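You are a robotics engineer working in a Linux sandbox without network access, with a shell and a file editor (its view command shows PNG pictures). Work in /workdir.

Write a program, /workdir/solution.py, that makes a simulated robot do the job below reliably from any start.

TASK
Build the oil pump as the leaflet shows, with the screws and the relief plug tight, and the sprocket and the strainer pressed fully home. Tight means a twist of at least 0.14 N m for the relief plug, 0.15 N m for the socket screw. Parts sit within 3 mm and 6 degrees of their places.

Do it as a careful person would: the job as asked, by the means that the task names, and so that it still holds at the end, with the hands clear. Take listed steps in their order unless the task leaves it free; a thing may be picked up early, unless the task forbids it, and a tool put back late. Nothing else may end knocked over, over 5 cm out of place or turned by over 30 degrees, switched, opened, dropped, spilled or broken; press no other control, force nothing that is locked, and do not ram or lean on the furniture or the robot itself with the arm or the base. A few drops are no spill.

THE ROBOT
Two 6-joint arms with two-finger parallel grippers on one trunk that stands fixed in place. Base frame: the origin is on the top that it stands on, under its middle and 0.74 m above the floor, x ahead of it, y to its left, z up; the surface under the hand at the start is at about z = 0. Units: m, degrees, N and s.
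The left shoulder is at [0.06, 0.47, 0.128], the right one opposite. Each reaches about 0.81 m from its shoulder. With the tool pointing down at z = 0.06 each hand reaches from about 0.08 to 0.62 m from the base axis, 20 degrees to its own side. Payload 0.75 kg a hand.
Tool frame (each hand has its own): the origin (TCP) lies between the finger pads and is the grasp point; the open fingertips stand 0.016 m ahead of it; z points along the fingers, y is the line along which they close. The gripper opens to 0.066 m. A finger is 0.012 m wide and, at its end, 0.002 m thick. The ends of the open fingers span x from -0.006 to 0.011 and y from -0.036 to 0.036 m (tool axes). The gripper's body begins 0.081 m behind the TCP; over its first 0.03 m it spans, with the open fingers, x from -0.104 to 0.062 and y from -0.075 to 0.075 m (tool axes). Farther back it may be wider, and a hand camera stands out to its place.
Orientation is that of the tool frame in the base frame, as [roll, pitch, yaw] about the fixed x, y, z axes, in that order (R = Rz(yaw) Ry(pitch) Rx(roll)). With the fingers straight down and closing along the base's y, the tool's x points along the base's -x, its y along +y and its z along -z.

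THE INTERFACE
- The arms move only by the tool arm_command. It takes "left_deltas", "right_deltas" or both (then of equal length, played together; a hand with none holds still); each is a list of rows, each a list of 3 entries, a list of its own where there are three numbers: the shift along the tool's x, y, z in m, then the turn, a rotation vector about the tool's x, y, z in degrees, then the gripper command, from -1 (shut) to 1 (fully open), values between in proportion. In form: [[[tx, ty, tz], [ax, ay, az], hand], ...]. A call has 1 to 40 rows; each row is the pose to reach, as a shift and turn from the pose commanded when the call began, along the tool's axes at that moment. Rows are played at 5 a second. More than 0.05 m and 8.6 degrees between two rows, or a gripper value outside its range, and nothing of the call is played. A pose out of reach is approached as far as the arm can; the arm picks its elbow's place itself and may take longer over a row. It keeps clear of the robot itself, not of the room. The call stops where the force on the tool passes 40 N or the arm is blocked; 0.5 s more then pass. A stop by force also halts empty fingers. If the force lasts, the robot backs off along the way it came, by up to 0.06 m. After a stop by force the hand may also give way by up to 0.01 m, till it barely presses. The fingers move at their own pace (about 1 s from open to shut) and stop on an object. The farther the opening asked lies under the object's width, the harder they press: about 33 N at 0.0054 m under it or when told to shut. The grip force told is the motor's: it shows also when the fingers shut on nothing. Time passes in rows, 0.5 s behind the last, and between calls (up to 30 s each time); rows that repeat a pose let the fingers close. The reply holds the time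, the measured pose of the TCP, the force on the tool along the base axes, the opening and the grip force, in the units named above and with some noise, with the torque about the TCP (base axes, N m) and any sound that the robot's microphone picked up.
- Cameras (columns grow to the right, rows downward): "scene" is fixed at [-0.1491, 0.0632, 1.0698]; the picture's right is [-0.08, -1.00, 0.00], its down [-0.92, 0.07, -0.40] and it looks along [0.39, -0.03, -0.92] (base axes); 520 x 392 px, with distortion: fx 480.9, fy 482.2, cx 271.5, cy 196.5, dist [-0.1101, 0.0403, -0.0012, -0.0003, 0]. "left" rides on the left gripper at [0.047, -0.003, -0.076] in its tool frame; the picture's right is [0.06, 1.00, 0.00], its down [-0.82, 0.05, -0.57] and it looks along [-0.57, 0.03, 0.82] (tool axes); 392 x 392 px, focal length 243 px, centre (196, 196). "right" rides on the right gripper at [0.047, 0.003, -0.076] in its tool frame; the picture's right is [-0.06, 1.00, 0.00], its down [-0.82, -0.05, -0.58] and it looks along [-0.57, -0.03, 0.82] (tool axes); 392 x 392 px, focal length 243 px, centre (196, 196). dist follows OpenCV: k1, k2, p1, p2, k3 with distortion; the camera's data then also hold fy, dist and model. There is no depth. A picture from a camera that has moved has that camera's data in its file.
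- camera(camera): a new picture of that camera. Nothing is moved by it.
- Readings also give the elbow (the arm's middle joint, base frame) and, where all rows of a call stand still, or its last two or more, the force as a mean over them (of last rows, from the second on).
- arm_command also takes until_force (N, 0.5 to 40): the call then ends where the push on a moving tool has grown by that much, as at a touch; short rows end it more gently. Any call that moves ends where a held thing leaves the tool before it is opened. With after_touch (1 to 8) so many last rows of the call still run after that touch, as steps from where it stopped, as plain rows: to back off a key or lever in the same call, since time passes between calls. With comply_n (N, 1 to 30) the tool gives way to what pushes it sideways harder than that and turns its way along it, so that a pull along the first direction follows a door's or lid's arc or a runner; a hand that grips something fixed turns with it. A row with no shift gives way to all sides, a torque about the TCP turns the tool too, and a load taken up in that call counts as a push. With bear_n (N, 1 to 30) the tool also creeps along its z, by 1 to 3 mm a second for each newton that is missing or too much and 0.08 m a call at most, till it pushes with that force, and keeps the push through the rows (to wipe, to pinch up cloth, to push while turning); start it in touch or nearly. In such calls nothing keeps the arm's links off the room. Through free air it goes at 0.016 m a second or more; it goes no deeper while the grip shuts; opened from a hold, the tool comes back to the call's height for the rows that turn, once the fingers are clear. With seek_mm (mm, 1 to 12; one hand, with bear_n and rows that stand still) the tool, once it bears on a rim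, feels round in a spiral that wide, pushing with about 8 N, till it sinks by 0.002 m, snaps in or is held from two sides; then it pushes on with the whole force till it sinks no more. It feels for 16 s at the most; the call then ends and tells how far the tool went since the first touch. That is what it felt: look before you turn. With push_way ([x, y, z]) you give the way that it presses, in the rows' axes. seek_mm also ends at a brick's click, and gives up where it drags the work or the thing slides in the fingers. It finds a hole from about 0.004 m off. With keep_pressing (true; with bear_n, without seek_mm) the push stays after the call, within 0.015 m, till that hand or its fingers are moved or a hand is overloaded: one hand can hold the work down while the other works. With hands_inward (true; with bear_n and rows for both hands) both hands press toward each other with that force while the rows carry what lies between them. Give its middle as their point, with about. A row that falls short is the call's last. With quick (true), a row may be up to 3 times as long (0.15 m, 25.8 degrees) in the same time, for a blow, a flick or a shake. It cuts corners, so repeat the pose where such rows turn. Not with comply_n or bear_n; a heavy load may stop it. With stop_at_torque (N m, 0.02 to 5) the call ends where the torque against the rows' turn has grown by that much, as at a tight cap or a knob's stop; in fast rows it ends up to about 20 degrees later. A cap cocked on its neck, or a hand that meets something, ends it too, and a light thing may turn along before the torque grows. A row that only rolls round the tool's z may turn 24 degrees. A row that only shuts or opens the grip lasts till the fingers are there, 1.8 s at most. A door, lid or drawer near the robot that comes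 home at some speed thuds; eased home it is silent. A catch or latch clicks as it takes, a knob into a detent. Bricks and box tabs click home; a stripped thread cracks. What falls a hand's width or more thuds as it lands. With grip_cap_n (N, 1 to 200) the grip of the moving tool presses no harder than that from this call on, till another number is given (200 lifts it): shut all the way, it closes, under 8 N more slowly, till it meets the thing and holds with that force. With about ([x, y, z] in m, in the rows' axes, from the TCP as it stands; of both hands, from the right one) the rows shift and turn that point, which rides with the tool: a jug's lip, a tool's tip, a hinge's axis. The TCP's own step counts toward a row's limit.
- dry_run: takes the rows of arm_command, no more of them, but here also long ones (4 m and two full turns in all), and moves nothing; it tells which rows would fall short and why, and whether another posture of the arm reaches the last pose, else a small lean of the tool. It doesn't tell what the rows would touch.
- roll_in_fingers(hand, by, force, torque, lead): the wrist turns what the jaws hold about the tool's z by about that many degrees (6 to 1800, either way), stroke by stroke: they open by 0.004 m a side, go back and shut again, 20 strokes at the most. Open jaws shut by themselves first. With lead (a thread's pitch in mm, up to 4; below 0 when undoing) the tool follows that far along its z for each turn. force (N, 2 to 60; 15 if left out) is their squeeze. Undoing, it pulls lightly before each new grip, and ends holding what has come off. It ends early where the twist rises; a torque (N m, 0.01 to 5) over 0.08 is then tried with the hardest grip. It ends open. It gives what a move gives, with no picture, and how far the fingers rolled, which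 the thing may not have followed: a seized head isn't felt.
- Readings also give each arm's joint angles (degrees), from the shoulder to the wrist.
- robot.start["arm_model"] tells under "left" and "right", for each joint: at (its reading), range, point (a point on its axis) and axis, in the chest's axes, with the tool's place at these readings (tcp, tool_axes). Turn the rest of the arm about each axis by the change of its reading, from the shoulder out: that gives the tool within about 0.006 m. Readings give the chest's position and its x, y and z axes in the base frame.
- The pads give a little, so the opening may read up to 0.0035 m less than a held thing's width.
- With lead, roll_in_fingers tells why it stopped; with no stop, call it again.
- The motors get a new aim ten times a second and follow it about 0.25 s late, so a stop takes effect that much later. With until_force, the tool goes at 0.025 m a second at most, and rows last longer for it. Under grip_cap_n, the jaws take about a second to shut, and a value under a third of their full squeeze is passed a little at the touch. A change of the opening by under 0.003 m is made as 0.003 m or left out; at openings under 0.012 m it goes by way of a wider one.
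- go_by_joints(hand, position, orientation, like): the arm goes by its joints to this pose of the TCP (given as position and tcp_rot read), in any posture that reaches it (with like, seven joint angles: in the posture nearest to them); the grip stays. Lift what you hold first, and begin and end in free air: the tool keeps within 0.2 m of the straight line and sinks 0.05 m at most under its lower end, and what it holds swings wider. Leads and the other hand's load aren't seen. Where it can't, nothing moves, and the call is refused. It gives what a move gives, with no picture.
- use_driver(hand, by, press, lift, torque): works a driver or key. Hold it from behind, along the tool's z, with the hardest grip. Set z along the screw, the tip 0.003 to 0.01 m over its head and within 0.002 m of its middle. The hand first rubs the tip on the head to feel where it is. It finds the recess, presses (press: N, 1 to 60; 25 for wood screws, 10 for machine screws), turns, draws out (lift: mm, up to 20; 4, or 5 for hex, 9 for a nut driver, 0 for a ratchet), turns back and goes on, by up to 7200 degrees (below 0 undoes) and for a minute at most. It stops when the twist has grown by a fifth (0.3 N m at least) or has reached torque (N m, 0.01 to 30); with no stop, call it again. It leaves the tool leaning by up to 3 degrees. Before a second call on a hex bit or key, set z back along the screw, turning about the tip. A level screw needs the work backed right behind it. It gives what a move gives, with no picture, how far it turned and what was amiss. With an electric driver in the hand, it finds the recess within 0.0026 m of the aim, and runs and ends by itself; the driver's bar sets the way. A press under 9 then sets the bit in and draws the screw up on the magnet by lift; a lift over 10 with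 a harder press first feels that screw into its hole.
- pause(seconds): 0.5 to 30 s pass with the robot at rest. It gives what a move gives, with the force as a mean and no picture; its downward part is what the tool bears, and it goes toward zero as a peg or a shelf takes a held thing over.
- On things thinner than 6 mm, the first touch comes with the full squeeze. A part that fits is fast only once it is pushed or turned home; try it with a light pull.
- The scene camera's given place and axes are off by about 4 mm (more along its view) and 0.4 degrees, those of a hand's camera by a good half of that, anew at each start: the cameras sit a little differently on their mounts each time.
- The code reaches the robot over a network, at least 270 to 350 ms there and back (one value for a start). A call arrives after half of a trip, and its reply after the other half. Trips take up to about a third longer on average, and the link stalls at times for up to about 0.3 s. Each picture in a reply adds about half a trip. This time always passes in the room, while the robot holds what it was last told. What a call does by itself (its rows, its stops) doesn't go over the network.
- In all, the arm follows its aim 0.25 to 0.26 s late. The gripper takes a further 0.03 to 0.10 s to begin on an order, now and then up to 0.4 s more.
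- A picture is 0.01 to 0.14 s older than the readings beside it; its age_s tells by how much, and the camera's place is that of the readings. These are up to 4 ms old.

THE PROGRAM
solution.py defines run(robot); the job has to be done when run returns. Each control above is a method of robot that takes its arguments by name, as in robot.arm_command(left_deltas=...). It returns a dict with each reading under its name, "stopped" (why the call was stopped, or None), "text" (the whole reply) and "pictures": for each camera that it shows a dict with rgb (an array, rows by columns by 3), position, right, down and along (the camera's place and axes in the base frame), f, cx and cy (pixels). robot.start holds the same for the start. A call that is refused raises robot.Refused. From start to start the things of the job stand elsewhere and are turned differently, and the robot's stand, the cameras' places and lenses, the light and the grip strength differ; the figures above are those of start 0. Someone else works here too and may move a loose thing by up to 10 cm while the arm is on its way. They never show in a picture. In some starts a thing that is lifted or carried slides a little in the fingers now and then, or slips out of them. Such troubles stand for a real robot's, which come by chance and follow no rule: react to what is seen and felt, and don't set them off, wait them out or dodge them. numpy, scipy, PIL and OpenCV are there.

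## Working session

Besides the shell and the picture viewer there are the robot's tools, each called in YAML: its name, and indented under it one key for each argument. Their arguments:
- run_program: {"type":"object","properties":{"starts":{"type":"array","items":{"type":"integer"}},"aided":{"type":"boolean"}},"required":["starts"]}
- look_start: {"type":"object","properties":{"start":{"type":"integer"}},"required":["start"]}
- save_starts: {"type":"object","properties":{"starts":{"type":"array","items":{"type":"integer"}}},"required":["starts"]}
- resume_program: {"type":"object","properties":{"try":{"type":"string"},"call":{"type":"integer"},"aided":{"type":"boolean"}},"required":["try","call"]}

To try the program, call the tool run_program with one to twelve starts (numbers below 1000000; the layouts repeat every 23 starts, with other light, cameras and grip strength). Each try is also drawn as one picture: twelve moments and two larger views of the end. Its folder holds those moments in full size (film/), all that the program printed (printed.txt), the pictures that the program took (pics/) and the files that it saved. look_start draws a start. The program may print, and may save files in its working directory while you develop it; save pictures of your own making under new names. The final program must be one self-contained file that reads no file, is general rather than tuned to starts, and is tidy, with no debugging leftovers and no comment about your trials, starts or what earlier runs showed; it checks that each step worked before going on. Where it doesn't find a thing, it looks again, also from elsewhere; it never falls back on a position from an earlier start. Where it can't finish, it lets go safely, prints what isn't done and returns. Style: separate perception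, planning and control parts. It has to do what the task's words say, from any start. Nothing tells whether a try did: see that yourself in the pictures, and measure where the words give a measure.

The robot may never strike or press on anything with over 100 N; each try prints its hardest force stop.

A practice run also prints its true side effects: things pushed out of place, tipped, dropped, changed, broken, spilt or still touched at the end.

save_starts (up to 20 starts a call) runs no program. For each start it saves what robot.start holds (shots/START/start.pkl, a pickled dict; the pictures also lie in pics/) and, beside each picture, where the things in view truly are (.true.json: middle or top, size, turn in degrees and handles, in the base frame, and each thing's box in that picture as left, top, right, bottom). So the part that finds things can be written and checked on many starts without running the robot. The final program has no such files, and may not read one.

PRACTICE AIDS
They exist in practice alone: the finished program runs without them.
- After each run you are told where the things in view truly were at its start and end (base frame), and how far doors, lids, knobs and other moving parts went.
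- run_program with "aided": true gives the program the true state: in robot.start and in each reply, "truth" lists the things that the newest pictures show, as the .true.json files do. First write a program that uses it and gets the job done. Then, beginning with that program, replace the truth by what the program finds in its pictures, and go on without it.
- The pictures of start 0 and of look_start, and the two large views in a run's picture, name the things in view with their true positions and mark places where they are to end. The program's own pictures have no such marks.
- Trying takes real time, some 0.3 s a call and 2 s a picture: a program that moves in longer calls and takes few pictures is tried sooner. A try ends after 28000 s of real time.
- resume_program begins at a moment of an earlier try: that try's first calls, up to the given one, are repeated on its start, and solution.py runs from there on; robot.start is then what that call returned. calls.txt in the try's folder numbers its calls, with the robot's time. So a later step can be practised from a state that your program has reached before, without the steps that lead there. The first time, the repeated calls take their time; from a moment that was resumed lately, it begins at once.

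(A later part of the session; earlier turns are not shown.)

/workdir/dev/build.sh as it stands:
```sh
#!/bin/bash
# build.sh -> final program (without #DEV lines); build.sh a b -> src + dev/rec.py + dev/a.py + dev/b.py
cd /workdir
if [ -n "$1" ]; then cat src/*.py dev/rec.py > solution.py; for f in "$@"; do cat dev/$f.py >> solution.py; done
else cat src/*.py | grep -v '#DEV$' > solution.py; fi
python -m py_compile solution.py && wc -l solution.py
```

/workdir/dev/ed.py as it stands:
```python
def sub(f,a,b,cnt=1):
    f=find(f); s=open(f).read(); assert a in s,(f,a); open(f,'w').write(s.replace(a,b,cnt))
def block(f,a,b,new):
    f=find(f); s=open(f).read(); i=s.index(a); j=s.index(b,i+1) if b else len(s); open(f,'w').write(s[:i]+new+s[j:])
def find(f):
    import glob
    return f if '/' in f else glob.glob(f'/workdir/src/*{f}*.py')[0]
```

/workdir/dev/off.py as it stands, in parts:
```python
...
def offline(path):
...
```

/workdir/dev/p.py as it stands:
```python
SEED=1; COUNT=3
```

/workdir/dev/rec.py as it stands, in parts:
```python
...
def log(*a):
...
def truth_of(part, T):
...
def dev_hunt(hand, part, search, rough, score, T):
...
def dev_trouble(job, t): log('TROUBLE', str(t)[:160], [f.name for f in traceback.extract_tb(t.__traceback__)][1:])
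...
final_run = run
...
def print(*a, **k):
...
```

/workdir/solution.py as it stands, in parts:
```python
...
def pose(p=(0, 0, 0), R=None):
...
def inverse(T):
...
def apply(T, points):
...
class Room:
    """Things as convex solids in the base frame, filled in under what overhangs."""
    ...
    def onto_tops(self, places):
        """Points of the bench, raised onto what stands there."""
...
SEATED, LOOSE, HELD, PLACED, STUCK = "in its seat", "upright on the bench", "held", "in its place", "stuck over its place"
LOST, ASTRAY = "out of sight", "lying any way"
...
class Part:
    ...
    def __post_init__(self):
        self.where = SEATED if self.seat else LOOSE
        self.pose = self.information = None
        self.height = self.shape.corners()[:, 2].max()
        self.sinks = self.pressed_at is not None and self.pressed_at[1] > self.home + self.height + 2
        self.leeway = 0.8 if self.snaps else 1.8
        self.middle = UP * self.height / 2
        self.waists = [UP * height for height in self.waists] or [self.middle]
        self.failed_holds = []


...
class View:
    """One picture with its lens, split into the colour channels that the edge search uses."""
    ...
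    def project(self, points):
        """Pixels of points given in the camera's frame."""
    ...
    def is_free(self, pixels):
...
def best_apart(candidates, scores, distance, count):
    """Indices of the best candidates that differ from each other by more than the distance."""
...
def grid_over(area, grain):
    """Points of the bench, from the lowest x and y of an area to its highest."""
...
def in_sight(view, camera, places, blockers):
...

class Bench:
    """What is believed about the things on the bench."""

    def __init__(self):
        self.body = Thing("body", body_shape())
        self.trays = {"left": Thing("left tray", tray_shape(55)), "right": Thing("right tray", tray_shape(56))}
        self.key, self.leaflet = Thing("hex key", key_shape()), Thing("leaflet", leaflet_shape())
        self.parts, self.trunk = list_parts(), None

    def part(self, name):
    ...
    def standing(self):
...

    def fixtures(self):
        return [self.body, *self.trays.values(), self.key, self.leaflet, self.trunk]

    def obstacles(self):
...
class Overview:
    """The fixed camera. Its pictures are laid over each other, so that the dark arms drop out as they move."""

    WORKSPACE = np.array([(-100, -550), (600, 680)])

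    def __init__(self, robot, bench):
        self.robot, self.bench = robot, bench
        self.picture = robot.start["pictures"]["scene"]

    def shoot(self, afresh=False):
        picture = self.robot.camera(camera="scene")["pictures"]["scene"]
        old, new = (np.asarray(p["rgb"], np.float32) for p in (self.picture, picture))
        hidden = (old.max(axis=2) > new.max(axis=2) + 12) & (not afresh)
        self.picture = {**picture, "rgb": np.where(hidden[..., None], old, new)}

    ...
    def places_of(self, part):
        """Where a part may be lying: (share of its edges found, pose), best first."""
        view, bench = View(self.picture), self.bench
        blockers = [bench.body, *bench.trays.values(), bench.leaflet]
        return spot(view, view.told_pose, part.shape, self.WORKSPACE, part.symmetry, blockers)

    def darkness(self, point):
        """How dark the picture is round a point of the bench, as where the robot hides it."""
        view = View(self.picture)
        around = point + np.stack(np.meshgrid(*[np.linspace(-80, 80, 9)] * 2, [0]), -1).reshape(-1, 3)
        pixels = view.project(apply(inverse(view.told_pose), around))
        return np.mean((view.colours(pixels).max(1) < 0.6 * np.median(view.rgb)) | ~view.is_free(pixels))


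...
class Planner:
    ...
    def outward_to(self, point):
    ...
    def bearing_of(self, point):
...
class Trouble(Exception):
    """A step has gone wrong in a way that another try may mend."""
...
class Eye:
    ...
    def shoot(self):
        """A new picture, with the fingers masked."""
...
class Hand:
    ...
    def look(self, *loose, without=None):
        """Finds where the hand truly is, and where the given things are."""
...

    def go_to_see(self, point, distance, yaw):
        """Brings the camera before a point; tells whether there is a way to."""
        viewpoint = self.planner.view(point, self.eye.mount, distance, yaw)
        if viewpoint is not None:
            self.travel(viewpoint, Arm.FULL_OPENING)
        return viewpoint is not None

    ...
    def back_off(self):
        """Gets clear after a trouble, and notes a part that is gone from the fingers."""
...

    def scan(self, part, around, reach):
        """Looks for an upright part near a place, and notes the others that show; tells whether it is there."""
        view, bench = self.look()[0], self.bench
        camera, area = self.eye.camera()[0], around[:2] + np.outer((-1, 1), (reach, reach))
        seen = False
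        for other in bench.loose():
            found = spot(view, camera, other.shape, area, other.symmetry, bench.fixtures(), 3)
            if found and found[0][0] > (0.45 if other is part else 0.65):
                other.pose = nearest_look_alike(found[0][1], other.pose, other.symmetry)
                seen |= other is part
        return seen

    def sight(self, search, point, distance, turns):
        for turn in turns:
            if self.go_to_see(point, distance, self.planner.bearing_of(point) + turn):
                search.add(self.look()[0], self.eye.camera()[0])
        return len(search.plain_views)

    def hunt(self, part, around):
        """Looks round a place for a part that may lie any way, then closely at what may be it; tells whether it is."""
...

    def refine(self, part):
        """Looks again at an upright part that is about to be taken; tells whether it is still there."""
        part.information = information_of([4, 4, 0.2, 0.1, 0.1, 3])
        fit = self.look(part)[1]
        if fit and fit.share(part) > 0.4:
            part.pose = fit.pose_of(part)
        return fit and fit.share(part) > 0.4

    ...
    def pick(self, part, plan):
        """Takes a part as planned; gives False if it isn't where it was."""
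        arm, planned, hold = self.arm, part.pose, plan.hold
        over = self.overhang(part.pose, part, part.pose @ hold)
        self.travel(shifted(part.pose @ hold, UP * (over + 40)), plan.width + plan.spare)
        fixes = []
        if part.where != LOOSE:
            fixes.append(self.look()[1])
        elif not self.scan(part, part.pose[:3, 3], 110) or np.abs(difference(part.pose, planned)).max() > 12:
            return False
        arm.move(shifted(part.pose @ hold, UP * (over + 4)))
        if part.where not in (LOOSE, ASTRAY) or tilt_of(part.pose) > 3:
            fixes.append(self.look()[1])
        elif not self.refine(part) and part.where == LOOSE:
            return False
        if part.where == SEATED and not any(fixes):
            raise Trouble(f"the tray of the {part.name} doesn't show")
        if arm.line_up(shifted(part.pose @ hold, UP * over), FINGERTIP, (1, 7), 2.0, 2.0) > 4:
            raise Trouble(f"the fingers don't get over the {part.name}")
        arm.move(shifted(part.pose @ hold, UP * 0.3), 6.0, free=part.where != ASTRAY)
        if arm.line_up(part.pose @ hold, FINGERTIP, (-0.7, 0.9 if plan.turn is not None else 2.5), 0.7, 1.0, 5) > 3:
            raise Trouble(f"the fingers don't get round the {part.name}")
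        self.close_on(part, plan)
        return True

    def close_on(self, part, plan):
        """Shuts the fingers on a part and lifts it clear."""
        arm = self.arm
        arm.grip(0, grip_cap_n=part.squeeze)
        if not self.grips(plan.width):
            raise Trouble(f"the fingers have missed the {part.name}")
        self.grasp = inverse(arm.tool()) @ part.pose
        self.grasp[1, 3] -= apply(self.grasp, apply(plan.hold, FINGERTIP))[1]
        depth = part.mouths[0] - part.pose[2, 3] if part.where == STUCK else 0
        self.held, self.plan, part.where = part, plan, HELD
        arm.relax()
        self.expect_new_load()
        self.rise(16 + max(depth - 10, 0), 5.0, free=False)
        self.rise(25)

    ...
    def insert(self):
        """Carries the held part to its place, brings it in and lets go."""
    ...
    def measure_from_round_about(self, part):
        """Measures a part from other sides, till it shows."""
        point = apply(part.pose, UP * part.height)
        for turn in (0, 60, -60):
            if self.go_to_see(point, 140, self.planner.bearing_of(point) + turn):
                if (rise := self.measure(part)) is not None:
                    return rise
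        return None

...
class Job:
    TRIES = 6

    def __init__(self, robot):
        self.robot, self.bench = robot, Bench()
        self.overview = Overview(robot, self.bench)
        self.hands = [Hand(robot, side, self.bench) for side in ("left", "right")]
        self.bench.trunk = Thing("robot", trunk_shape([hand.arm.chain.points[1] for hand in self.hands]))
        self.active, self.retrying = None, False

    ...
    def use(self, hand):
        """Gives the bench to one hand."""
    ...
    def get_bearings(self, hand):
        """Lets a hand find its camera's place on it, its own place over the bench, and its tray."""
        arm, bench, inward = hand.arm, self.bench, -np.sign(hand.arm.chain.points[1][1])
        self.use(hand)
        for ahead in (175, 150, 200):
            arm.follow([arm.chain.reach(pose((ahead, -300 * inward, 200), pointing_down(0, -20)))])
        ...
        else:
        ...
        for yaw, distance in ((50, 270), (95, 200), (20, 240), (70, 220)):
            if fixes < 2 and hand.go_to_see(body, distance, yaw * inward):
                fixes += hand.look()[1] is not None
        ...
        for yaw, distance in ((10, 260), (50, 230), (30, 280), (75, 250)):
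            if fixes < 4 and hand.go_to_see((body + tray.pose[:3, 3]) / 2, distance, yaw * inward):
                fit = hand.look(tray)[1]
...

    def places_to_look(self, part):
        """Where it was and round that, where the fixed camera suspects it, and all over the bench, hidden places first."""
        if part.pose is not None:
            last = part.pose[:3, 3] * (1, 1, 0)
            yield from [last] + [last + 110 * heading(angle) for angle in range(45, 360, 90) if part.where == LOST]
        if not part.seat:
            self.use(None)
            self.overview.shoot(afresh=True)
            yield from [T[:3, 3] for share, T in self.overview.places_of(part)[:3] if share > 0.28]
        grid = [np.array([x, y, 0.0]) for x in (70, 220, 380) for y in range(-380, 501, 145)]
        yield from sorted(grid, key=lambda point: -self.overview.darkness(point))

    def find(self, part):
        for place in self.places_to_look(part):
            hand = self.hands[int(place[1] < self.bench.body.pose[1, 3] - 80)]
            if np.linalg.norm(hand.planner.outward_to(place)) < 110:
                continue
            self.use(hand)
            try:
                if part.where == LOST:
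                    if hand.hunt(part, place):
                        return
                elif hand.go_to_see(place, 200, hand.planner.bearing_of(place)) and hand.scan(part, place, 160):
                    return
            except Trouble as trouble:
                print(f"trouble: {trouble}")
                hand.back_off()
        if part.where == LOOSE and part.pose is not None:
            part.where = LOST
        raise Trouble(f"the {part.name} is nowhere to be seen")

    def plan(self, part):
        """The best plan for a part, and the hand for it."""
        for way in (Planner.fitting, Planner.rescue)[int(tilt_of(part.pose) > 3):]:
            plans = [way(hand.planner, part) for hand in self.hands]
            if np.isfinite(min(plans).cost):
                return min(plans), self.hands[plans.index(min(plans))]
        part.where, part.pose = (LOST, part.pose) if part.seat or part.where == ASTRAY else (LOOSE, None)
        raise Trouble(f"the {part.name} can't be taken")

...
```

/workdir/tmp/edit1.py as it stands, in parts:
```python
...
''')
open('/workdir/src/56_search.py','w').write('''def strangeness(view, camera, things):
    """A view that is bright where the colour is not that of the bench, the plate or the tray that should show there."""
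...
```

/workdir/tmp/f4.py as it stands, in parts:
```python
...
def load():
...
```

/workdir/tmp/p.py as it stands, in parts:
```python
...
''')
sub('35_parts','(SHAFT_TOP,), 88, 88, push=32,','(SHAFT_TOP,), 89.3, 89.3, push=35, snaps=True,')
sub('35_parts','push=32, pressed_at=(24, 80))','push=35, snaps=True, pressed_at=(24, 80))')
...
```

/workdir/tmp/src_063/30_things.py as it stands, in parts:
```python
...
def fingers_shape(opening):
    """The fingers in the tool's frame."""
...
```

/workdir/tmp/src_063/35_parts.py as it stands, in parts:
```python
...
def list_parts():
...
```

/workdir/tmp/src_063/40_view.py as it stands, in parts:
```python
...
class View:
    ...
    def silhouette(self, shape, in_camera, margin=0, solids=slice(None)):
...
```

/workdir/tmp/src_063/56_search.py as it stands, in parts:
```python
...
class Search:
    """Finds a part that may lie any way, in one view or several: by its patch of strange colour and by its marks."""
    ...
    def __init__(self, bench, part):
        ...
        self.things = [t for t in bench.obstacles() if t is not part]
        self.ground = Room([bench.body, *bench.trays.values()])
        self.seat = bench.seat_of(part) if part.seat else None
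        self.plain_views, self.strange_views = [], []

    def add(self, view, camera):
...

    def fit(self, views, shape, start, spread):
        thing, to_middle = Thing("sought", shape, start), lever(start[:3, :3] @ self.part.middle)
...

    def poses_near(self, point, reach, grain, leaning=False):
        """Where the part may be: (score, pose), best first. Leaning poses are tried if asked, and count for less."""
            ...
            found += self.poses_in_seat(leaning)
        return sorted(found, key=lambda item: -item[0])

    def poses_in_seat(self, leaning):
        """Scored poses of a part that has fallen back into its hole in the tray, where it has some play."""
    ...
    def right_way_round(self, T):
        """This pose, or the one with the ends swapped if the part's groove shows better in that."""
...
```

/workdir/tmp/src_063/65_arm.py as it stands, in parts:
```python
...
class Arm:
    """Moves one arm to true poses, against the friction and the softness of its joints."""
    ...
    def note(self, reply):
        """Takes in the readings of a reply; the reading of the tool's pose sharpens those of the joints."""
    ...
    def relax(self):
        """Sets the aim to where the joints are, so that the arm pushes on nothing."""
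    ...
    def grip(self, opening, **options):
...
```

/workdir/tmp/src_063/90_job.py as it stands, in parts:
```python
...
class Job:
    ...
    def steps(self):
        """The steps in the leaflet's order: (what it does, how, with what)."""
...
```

View /workdir/tmp/m117.png

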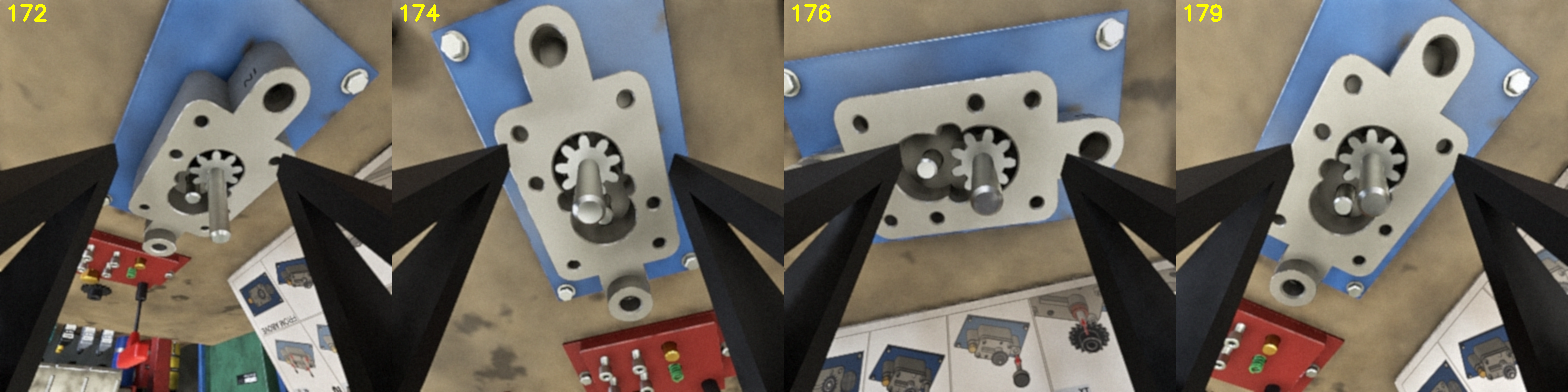

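```bash
cd /workdir; python - <<'E'
import sys; sys.path.insert(0,'dev')
from ed import sub, block
# Search: ground with placed parts, vacancy
sub('56_search','''        self.ground = Room([bench.body, *bench.trays.values()])
''','''        self.ground, self.others = Room(bench.supports()), Room([p for p in bench.standing() if p is not part])
''')
sub('56_search','''    def fit(self, views, shape, start, spread):''','''    def is_vacant(self, T):
        """Whether the part can be at this pose: what shows in the place of another part is that one."""
        middle = apply(T, [self.part.middle])
        return self.others.onto_tops(middle)[0, 2] == middle[0, 2]

    def fit(self, views, shape, start, spread):''')
sub('56_search','''        return sorted(found, key=lambda item: -item[0])

    def poses_in_seat''','''        return sorted((item for item in found if self.is_vacant(item[1])), key=lambda item: -item[0])

    def poses_in_seat''')
sub('55_bench','''    def fixtures(self):''','''    def supports(self):
        """What a part may fall on, besides the bench."""
        return [self.body, *self.trays.values()] + [p for p in self.parts if p.where == PLACED]

    def fixtures(self):''')
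open('src/56_search.py','a').write('''class Sweep:
    """Where a missing part may still be: each point of the bench has a chance, which falls when a picture shows it."""

    REACH = 150

    def __init__(self, bench, part):
        self.bench, self.part = bench, part
        grid = grid_over(WORKSPACE, 20)
        self.points = Room(bench.supports()).onto_tops(grid[Room([bench.leaflet, bench.trunk]).onto_tops(grid)[:, 2] == 0])
        self.chances = self.nearness(bench.body.pose[:3, 3], (200, 450))
        if part.pose is not None:
            self.chances += 50 * self.nearness(part.pose[:3, 3], 80)
        self.turns, self.dead_ends = itertools.cycle((0, 45, -45)), []

    def nearness(self, point, spread):
        return np.exp(-0.5 * (((self.points - point)[:, :2] / spread) ** 2).sum(1))

    def note_seen(self, view, camera, around=None):
        """Takes in a picture that doesn't show the part, as far as it was searched: all over or round a place."""
        seen = np.abs(self.points - around)[:, :2].max(1) < self.REACH if around is not None else self.chances > 0
        blockers = [t for t in self.bench.obstacles() if t is not self.part and t is not self.bench.trunk]
        for offset in itertools.product((-14, 14), (-14, 14), (12,)):
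            corners = self.points[seen] + offset
            seen[seen] = view.is_free(view.project(apply(inverse(camera), corners))) & in_sight(view, camera, corners, blockers)
        self.chances[seen] *= 0.15

    def next_place(self):
        """The middle of the likeliest neighbourhood; it loses some chance even if it can't be seen."""
        place = max(self.points, key=lambda point: self.chances @ self.nearness(point, 45))
        self.chances *= 1 - 0.6 * self.nearness(place, 45)
        return place

    def is_dead_end(self, point):
        """Whether what shows here has twice led to nothing."""
        return sum(np.linalg.norm(point - end) < 20 for end in self.dead_ends) > 1


''')
sub('55_bench','''class Bench:''','''WORKSPACE = np.array([(-100, -550), (600, 680)])


class Bench:''')
sub('57_overview','''    WORKSPACE = np.array([(-100, -550), (600, 680)])

''','')
sub('57_overview','self.WORKSPACE','WORKSPACE')
block('57_overview','    def darkness(self, point):',None,'''    def unhidden(self):
        """The view without the dark patches where the robot hides the bench, and the camera's pose."""
        view = View(self.picture)
        view.free = view.free * (view.smooth.max(2) > 0.6 * np.median(view.rgb))
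        return view, view.told_pose


''')
# Hand
block('80_hand','    def scan(self, part, around, reach):','        seen = False','''    def scan(self, part, view, around, reach=Sweep.REACH):
        """Searches a view for an upright part near a place, and notes the others that show; tells whether it is there."""
        bench, camera, area = self.bench, self.eye.camera()[0], around[:2] + np.outer((-1, 1), (reach, reach))
''')
block('80_hand','    def sight(self, search, point, distance, turns):','    def refine(self, part):','''    def hunt(self, part, view, around):
        """Searches a view for a part that may lie any way, and looks closely at what may be it; tells whether it is."""
        search, before = Search(self.bench, part), part.pose
        search.add(view, self.eye.camera()[0])
        rough = [T for score, T in search.poses_near(around, Sweep.REACH, 2.2)
                 if score > 0.4 and not part.sweep.is_dead_end(apply(T, part.middle))]
        middles = np.array([apply(T, part.middle) for T in rough]).reshape(-1, 3)
        for index in best_apart(middles, -np.arange(len(middles)), 25, 2):
            search, part.pose = Search(self.bench, part), rough[index]
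            for turn in (-50, 50, 0):
                if self.go_to_see(middles[index], 150, turn):
                    search.add(self.look()[0], self.eye.camera()[0])
            found = search.poses_near(middles[index], 24, 1.5, leaning=True) if len(search.plain_views) > 1 else []
            if found: dev_hunt(self, part, search, (0, rough[index]), *found[0])  #DEV
            if found and found[0][0] > 0.55:
                part.pose, part.where = search.right_way_round(found[0][1]), ASTRAY
                return True
            part.sweep.dead_ends.append(middles[index])
        part.pose = before
        return False

''')
sub('80_hand','''    def go_to_see(self, point, distance, yaw):
        """Brings the camera before a point; tells whether there is a way to."""
        viewpoint = self.planner.view(point, self.eye.mount, distance, yaw)''','''    def go_to_see(self, point, distance, turn=0, yaw=None):
        """Brings the camera before a point, facing along a yaw or turned from the arm; tells whether there is a way to."""
        yaw = self.planner.bearing_of(point) + turn if yaw is None else yaw
        viewpoint = self.planner.view(point, self.eye.mount, distance, yaw)''')
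sub('80_hand','self.go_to_see(point, 140, self.planner.bearing_of(point) + turn)','self.go_to_see(point, 140, turn)')
sub('80_hand','not self.scan(part, part.pose[:3, 3], 110) or np.abs','not self.scan(part, self.look()[0], part.pose[:3, 3], 110) or np.abs')
sub('80_hand','''        self.held, self.plan, part.where = part, plan, HELD
''','''        self.held, self.plan, part.where, part.sweep = part, plan, HELD, None
''')
sub('35_parts','self.pose = self.information = None','self.pose = self.information = self.sweep = None')
sub('90_job','hand.go_to_see(body, distance, yaw * inward)','hand.go_to_see(body, distance, yaw=yaw * inward)')
sub('90_job','hand.go_to_see((body + tray.pose[:3, 3]) / 2, distance, yaw * inward)','hand.go_to_see((body + tray.pose[:3, 3]) / 2, distance, yaw=yaw * inward)')
block('90_job','    def places_to_look(self, part):','    def plan(self, part):','''    def places_to_look(self, part):
        """Where it was, where the fixed camera suspects it, and then wherever it is likeliest to be still."""
        if part.pose is not None:
            yield apply(part.pose, part.middle)
        if part.where == LOOSE:
            self.use(None)
            self.overview.shoot(afresh=True)
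            yield from [T[:3, 3] for share, T in self.overview.places_of(part)[:3] if share > 0.28]
            part.sweep.note_seen(*self.overview.unhidden())
        for _ in range(30):
            yield part.sweep.next_place()

    def find(self, part):
        """Looks from place to place, at first for an upright part if it should be one; each try goes on from the last."""
        part.sweep = part.sweep or Sweep(self.bench, part)
        for place in self.places_to_look(part):
            hand = self.hands[int(place[1] < self.bench.body.pose[1, 3] - 80)]
            if np.linalg.norm(hand.planner.outward_to(place)) < 110:
                continue
            self.use(hand)
            try:
                if hand.go_to_see(place, 215, next(part.sweep.turns)):
                    view = hand.look()[0]
                    part.sweep.note_seen(view, hand.eye.camera()[0], place)
                    if (hand.hunt if part.where == LOST else hand.scan)(part, view, place):
                        return
            except Trouble as trouble:
                print(f"trouble: {trouble}")
                dev_trouble(self, trouble)  #DEV
                hand.back_off()
        if part.where == LOOSE:
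            part.where, part.sweep = LOST, None
        raise Trouble(f"the {part.name} is nowhere to be seen")

''')
sub('90_job','''        part.where, part.pose = (LOST, part.pose) if part.seat''','''        if part.sweep:
            part.sweep.dead_ends.append(apply(part.pose, part.middle))
        part.where, part.pose = (LOST, part.pose) if part.seat''')
sub('90_job','TRIES = 6','TRIES = 8')
E
dev/build.sh && python dev/lint.py; awk 'length>126' solution.py; cat dev/e8.py dev/e4.py dev/p.py
```

```text
2551 solution.py
attributes never read set()
globals used once []
survey ok after 5 calls [249.  98.]
            seen[seen] = view.is_free(view.project(apply(inverse(camera), corners))) & in_sight(view, camera, corners, blockers)
def experiment(robot):
    global dev_lifted
    key = int(abs(robot.start['pictures']['scene']['position'][1]) * 1e5); rng = np.random.default_rng(key + SEED)
    names = [p.name for p in list_parts()]; w = np.array([0.4 if n.startswith('screw') else 0.6 if n.startswith('dowel') else 1 for n in names])
    chosen = set(rng.choice(names, COUNT, replace=False, p=w / w.sum())); log('CHOSEN', chosen)
    def dev_lifted(hand):
        part = hand.held
        if part.name not in chosen or hand.plan.turn is None: return
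        chosen.remove(part.name)
        a = hand.arm.tool(); goal = hand.tool_for(part.mouths[0] + 25); f = max(0, rng.uniform(-0.5, 0.7))
        at = a[:3, 3] * (1 - f) + goal[:3, 3] * f; at[2] = max(a[2, 3], rng.uniform(0.5, 1) * goal[2, 3])
        try: hand.travel(pose(at, a[:3, :3]))
        except Trouble as t: log('nodrop travel', t)
        hand.arm.grip(hand.arm.opening + 5); robot.pause(seconds=1.0); hand.arm.grip(0); log('DROP', part.name, round(f, 2), apply(hand.arm.tool() @ hand.grasp, part.middle))
        hand.check_hold()
    Job.TRIES = 4
    final_run(robot); log('END')
def experiment(robot):
    job = Job(robot); b = job.bench; key = int(abs(robot.start['pictures']['scene']['position'][1]) * 1e4); rng = np.random.default_rng(key + SEED)
    for step in job.steps()[:3]: job.persist(*step[1:])
    pool = [p for p in b.parts if p.name not in ('screw 3', 'screw 4')]
    chosen = [pool[i] for i in sorted(rng.choice(len(pool), COUNT, replace=False))]; out = []
    if b.part('drive gear') not in chosen: b.fitting_turn = lambda part: 0.0
    for part in chosen:
        def drop(hand):
            a = hand.arm.tool(); goal = hand.tool_for(part.mouths[0] + 25); f = max(0, rng.uniform(-0.2, 0.6))
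            if f > 0.02:
                at = a[:3, 3] * (1 - f) + goal[:3, 3] * f; at[2] = max(a[2, 3], rng.uniform(0.5, 1) * goal[2, 3])
                try: hand.travel(pose(at, a[:3, :3]))
                except Trouble as t: log('nodrop travel', t)
            hand.arm.grip(hand.arm.opening + 5); robot.pause(seconds=1.0); hand.arm.grip(0); log('DROP', part.name, apply(hand.arm.tool() @ hand.grasp, part.middle)); DEV['t0'] = DEV['n']
            hand.check_hold()
        DEV['drop'] = drop
        free = part.name in ('idler pin', 'drive gear', 'dowel 1', 'dowel 2', 'relief piston', 'strainer')
        def step():
            if part.where != HELD: job.fetch(part)
            hand = job.active; hand.travel(hand.tool_for(part.mouths[0] + 25)); hand.look(); log('GOT', part.name, DEV['n'] - DEV['t0'], truth_of(part, hand.arm.tool() @ hand.grasp))
        Job.TRIES = 3
        ok = job.persist(step); out.append(part.name[-8:] + '-+'[ok]); log('RESULT', part.name, ok)
        if ok and free: log('FITTED', job.persist(job.fit, part))
        elif ok: job.persist(job.active.put_down); part.where = ASTRAY if part.where == LOST else part.where
        elif job.active: job.persist(job.clear_hands)
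    print(*out)
SEED=1; COUNT=3
```

```bash
cd /workdir && python - <<'E'
import sys; sys.path.insert(0,'dev')
from ed import sub, block
block('56_search','    def note_seen(self','    def next_place','''    def note_seen(self, view, camera, around=0, reach=np.inf):
        """Takes in a picture that is searched for the part, all over or within reach of a place."""
        seen = np.abs(self.points - around)[:, :2].max(1) < reach
        blockers = [t for t in self.bench.obstacles() if t not in (self.part, self.bench.trunk)]
        for offset in itertools.product((-14, 14), (-14, 14), (12,)):
            near = self.points[seen] + offset
            seen[seen] = view.is_free(view.project(apply(inverse(camera), near))) & in_sight(view, camera, near, blockers)
        self.chances[seen] *= 0.15

''')
block('56_search','    def is_dead_end(self',None,'''    def failures_at(self, point):
        """How often what shows here has led to nothing."""
        return sum(np.linalg.norm(point - end) < 20 for end in self.dead_ends)


''')
sub('80_hand','if score > 0.4 and not part.sweep.is_dead_end(apply(T, part.middle))]','if score > 0.4 and part.sweep.failures_at(apply(T, part.middle)) < 2]')
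sub('80_hand','self.go_to_see(middles[index], 150, turn):','self.go_to_see(middles[index], 150, turn + 25 * part.sweep.failures_at(middles[index])):')
sub('90_job','part.sweep.note_seen(view, hand.eye.camera()[0], place)','part.sweep.note_seen(view, hand.eye.camera()[0], place, Sweep.REACH)')
sub('90_job','''        if part.where == LOOSE:
            part.where, part.sweep = LOST, None''','''        part.sweep.dead_ends.clear()
        if part.where == LOOSE:
            part.where, part.sweep = LOST, None''')
E
cat > tmp/sw.py <<'E'
exec(open('/workdir/dev/off.py').read())
for run in sys.argv[1:]:
    job=offline(f'runs/062_start{run}/cp_05.pkl'); b=job.bench; part=b.part('idler gear'); part.pose=None
    st=pickle.load(open(f'runs/062_start{run}/rec.pkl','rb'))[0]
    t=time.time(); sw=Sweep(b,part); base=sw.chances.copy(); first=np.full(len(base),99)
    sw.note_seen(*job.overview.unhidden()); scene=sw.chances<base*0.5; print(run,'points',len(base),'scene sees',round(base[scene].sum()/base.sum(),2),round(time.time()-t,1))
    o=b.body.pose[:3,3]; rel=sw.points-o
    zone=(rel[:,0]>-250)&(rel[:,0]<180)&(np.abs(rel[:,1])<430)&(sw.points[:,2]==0)
    out=[]
    for k in range(30):
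        place=sw.next_place(); hand=job.hands[int(place[1]<o[1]-80)]
        if np.linalg.norm(hand.planner.outward_to(place))<110: out.append('near'); continue
        tool=hand.planner.view(place,hand.eye.mount,215,hand.planner.bearing_of(place)+next(sw.turns))
        if tool is None: out.append(f'none{place[:2].astype(int).tolist()}'); continue
        view=View(st['pictures'][hand.side]); view.free=1-view.silhouette(fingers_shape(66),inverse(hand.eye.mount),3)
        c=sw.chances.copy(); sw.note_seen(view,tool@hand.eye.mount,place,150); first[(sw.chances<c*0.5)&(first==99)]=k
        out.append(hand.side[0]+str(place[:2].astype(int).tolist()))
    print(*out); print(' hidden from the scene camera: seen by look',np.percentile(first[zone&~scene],[50,75,90,95]),' all:',np.percentile(first[zone],[50,75,90,95]),round(time.time()-t,1))
    img=np.zeros((62,36,3),np.uint8); ij=((sw.points[:,:2]-WORKSPACE[0])//20).astype(int)
    img[61-ij[:,1],ij[:,0]]=np.c_[np.where(first==99,0,255-6*first),np.where(first==99,0,255-6*first),np.where(scene,80,255)]
    cv2.imwrite(f'tmp/sw{run}.png',cv2.resize(np.rot90(img),None,fx=9,fy=9,interpolation=0))
E
python tmp/sw.py 101 126 105 && python -c "
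import cv2,numpy as np
cv2.imwrite('/workdir/tmp/sw.png',np.hstack([cv2.imread(f'/workdir/tmp/sw{r}.png') for r in (101,126,105)]))"
```

```text
101 points 1797 scene sees 0.57 0.1
l[280, 170] l[240, 430] l[240, 90] r[220, -170] r[200, -410] l[380, 350] l[80, 290] r[360, -130] l[200, 270] l[300, 70] l[40, 90] r[380, -490] l[120, 590] l[500, 370] r[0, -310] r[220, -90] l[360, 490] l[240, 370] l[220, 90] r[540, -170] r[500, -430] l[200, 510] l[-60, 430] r[260, -510] r[260, -70] l[260, 150] l[340, 290] l[240, 50] r[300, -170] l[220, 370]
 hidden from the scene camera: seen by look [ 6. 14. 99. 99.]  all: [ 7. 99. 99. 99.] 9.4
126 points 1799 scene sees 0.62 0.1
l[240, 90] l[180, 350] l[120, 210] r[280, -210] l[200, -30] l[200, 170] r[200, -490] l[220, 550] r[180, -170] r[-40, -330] r[240, -350] l[240, 30] l[160, 310] l[360, 390] l[-20, 390] l[120, 610] r[420, -490] r[180, -230] l[500, 270] l[220, 170] r[200, -110] r[280, -130] l[160, 290] r[540, -150] l[200, -10] r[-60, -510] l[180, 130] r[180, -230] l[360, 370] l[-80, 450]
 hidden from the scene camera: seen by look [10. 99. 99. 99.]  all: [10. 99. 99. 99.] 9.4
105 points 1841 scene sees 0.8 0.1
l[280, 70] l[240, 330] r[280, -190] r[260, 10] l[260, 150] r[360, -290] l[280, 470] r[220, -170] l[260, 110] r[40, -70] l[80, 350] l[20, 610] r[140, -390] l[240, 370] r[520, -190] l[220, 90] r[240, -170] l[140, 550] l[460, 270] l[280, 490] l[240, 170] l[240, 30] l[220, 350] r[-40, -410] r[220, -110] r[320, -210] r[440, 10] l[40, 170] l[420, 130] r[460, -130]
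 hidden from the scene camera: seen by look [ 9. 99. 99. 99.]  all: [ 7. 20. 99. 99.] 9.3
```

View /workdir/tmp/sw.png

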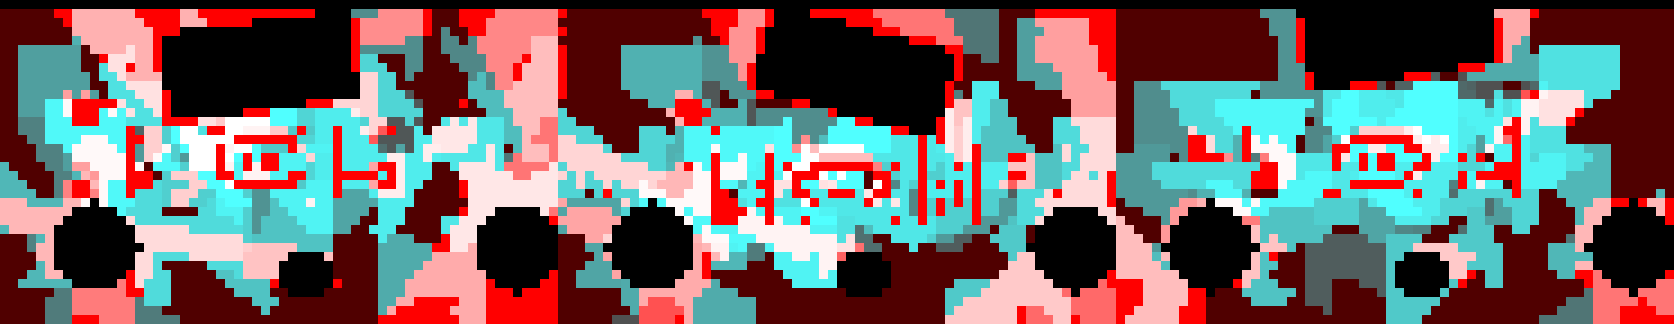

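```bash
cd /workdir && python - <<'E'
import sys; sys.path.insert(0,'dev')
from ed import sub, block
block('56_search','    REACH = 150','        self.chances = self.nearness','''    REACH = 150
    ROUND_A_PART = list(itertools.product((-14, 14), (-14, 14), (12,)))

    def __init__(self, bench, part):
        self.blockers = [t for t in bench.obstacles() if t not in (part, bench.trunk)]
        self.points = Room(bench.supports() if part.where == LOST else []).onto_tops(grid_over(WORKSPACE, 20))
        room = Room(self.blockers + [bench.trunk])
        for offset in self.ROUND_A_PART:
            self.points = self.points[room.is_open(self.points + offset)]
''')
block('56_search','        blockers = [t for t in self.bench.obstacles() if t not in (self.part','        self.chances[seen]','''        for offset in self.ROUND_A_PART:
            near = self.points[seen] + offset
            free = view.is_free(view.project(apply(inverse(camera), near)))
            seen[seen] = free & in_sight(view, camera, near, self.blockers)
''')
block('56_search','    def is_vacant(self','    def fit(self','')
sub('56_search','''        return sorted((item for item in found if self.is_vacant(item[1])), key=lambda item: -item[0])
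''','''        found = [(score, T) for score, T in found if self.others.is_open(apply(T, [self.part.middle]))[0]]
        return sorted(found, key=lambda item: -item[0])
''')
sub('56_search','''        """Where the part may be: (score, pose), best first. Leaning poses are tried if asked, and count for less."""''',
'''        """Where the part may be: (score, pose), best first. Leaning poses are tried if asked, and count for less.

        What shows in the place of another part is taken to be that one.
        """''')
sub('20_shape','''    def gaps(self, points''','''    def is_open(self, points):
        """Which of the points have nothing over them."""
        return self.onto_tops(points)[:, 2] == points[:, 2]

    def gaps(self, points''')
E
python tmp/sw.py 101 126 105
```

```text
101 points 1504 scene sees 0.63 0.1
l[280, 210] l[260, 470] r[220, -390] l[60, 170] l[440, 370] r[380, -130] l[80, 310] r[20, -310] r[220, -510] r[300, -290] r[440, -470] r[240, -10] l[140, 610] l[320, 90] l[540, 370] r[560, -210] r[200, -210] l[360, 430] l[-80, 430] r[-60, -350] l[180, 250] r[520, -510] r[80, -130] r[380, -350] none[580, 210] l[240, 530] l[-20, 130] r[140, -10] l[300, 210] r[-80, -490]
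 hidden from the scene camera: seen by look [ 4.   7.  13.  21.2]  all: [ 7. 17. 22. 27.] 8.8
126 points 1505 scene sees 0.7 0.1
l[80, 150] l[200, 410] l[280, 90] l[220, 570] r[240, -510] r[-40, -330] r[340, -210] l[60, 330] r[200, -370] l[300, 270] r[440, -490] r[140, -70] l[520, 290] l[-80, 430] l[400, 410] r[560, -130] r[-80, -490] r[200, -450] l[220, 370] l[0, 110] l[160, 650] r[60, -270] l[160, 150] l[260, -10] r[-20, -90] l[440, 650] r[520, -530] r[420, -330] l[0, 270] l[280, 190]
 hidden from the scene camera: seen by look [ 3.   7.  11.6 21.1]  all: [ 7.  18.  23.7 28. ] 9.0
105 points 1575 scene sees 0.9 0.1
r[360, -290] r[300, -30] r[40, -90] l[20, 630] l[300, 470] l[80, 330] l[340, 170] r[140, -350] r[540, -210] l[140, 150] l[420, 350] r[360, -110] r[400, -330] l[220, 590] r[-60, -410] r[220, -30] l[-60, 610] l[100, 650] r[120, -150] l[20, 110] r[20, -330] r[300, -490] r[220, -290] l[140, 290] l[400, 430] l[-20, 330] l[-80, 510] l[480, 590] r[180, -530] l[240, 230]
 hidden from the scene camera: seen by look [ 1.    4.75  6.   12.  ]  all: [ 6.  12.5 23.  29. ] 9.2
```

```bash
cd /workdir && rm -rf tmp/src_064 && cp -r src tmp/src_064; for f in runs/0{39,41,43,47,51,57,62}*/log.txt; do grep -A14 -E "held thing left" $f | grep -E "TROUBLE.*held|HUNT" | head -2 | sed "s|^|$(echo $f | cut -d/ -f2) |" | cut -c1-60,100-250; done; echo; grep -c "held thing left" runs/0{54,55,63}*/printed.txt | grep -v ":0"
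```

```text
039_start1   75    149 TROUBLE the left arm was stopped: stoing left the tool; the commanded pose is now the measured one ['fit', 'insert', 'travel', 'follow', 'play']
041_start13   44     91 TROUBLE the left arm was stopped: sting left the tool; the commanded pose is now the measured one ['fit', 'fetch', 'pick', 'rise', 'move', 'follow', 'play']
041_start9  359    723 TROUBLE the left arm was stopped: stoing left the tool; the commanded pose is now the measured one ['fit', 'insert', 'travel', 'follow', 'play']
047_start1  404    803 TROUBLE the left arm was stopped: stong left the tool; the commanded pose is now the measured one ['fit', 'fetch', 'pick', 'close_on', 'rise', 'move', 'follow', 'play']
047_start1  417    837   HUNT screw 1 rough 0.98 score 0.4 f tilt 0.01 true-believed [-0.13  0.99 -0.04] yaw -91.0 (-0.1) tilt 0 z [0.004, 0.032]
047_start12  103    196 TROUBLE the left arm was stopped: sting left the tool; the commanded pose is now the measured one ['fit', 'fetch', 'pick', 'close_on', 'rise', 'move', 'follow', 'play']
047_start12  114    220   HUNT idler gear rough 0.97 score 02] tilt 90.13 true-believed [2.5  0.31 1.81] yaw -121.0 (146.1) tilt 90 z [-0.004, 0.041]
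047_start16  832   1688 TROUBLE the right arm was stopped: sthing left the tool; the commanded pose is now the measured one ['fit', 'fetch', 'pick', 'close_on', 'rise', 'move', 'follow', 'play']
047_start16  843   1713   HUNT sprocket rough 1.09 score 1.14 ] tilt 0.06 true-believed [-0.34  2.32  0.89] yaw -88.0 (11.9) tilt 0 z [0.0, 0.018]
047_start36  578   1086 TROUBLE the right arm was stopped: sthing left the tool; the commanded pose is now the measured one ['fit', 'insert', 'enter', 'line_up', 'follow', 'play']
047_start36  590   1119   HUNT screw 2 rough 0.53 score 0.39 tilt 0.01 true-believed [ 0.26 -0.37 -0.91] yaw 178.0 (0.4) tilt 0 z [0.049, 0.077]
051_start37  359    699 TROUBLE the left arm was stopped: sting left the tool; the commanded pose is now the measured one ['fit', 'insert', 'travel', 'follow', 'play']
051_start37  370    741   HUNT cover rough 1.58 score 1.28 flt 0.06 true-believed [-0.05 -2.86  0.63] yaw -86.0 (4.2) tilt 0 z [0.0, 0.027]
051_start59  260    483 TROUBLE the right arm was stopped: sthing left the tool; the commanded pose is now the measured one ['fit', 'fetch', 'pick', 'close_on', 'rise', 'move', 'follow', 'play']
051_start59  272    517   HUNT relief plug rough 1.16 score 18.48] tilt 0.02 true-believed [-0.15  0.81  0.64] yaw -88.0 (-60.1) tilt 0 z [0.009, 0.029]
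062_start105  445    838 TROUBLE the left arm was stopped: shing left the tool; the commanded pose is now the measured one ['fit', 'fetch', 'pick', 'close_on', 'rise', 'move', 'follow', 'play']
062_start105  456    876   HUNT cover rough 1.5 score 1.2 fit 0.1 true-believed [ 1.02 -2.85  0.5 ] yaw -96.0 (-5.8) tilt 0 z [0.0, 0.027]

runs/054_start44/printed.txt:1
runs/055_start76/printed.txt:1
runs/063_start115/printed.txt:1
runs/063_start117/printed.txt:2
```

```bash
cd /workdir && cat > dev/e10.py <<'E'
def experiment(robot):
    """The whole job; COUNT parts are let go in the midst of their way to the body."""
    global dev_lifted
    key = int(abs(robot.start['pictures']['scene']['position'][1]) * 1e5); rng = np.random.default_rng(key + SEED)
    names = [p.name for p in list_parts()]; w = np.array([0.4 if n.startswith('screw') else 0.6 if n.startswith('dowel') else 1 for n in names])
    chosen = set(rng.choice(names, COUNT, replace=False, p=w / w.sum())); log('CHOSEN', chosen)
    plain = Arm.command
    def dev_lifted(hand):
        part = hand.held
        if part.name not in chosen or hand.plan.turn is None: return
        def command(arm, steps, **options):
            if len(steps) < 12 or hand.held is not part: return plain(arm, steps, **options)
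            Arm.command = plain; chosen.discard(part.name)
            far = np.r_[0, np.cumsum([np.linalg.norm(b[0] - a[0]) for a, b in zip(steps, steps[1:])])]
            f = rng.uniform(*SPAN); k = max(1, int(np.searchsorted(far, f * far[-1])) - 1)
            rows = [[(s / 1000).tolist(), t.tolist(), -1 if i < k else 2 * (arm.opening + 6) / 66 - 1] for i, (s, t) in enumerate(steps[:k + 3])]
            arm.note(robot.arm_command(**{arm.side + '_deltas': rows})); arm.relax(); robot.pause(seconds=1.0); arm.grip(0)
            r = robot.camera(camera='scene'); T = arm.tool() @ hand.grasp
            log('DROP', part.name, round(f, 2), 'hand', apply(DEV['shift'] @ T, part.middle).round(), truth_of(part, T), 'body', (DEV['shift'] @ hand.bench.body.pose)[:2, 3].round())
            arm.stop = 'forced drop'; return False
        Arm.command = command
    Job.TRIES = 4
    final_run(robot); log('END')
E
echo "SEED=1; COUNT=3; SPAN=(0.25,0.9)" > dev/p.py; dev/build.sh p e10
```

```text
2710 solution.py
```

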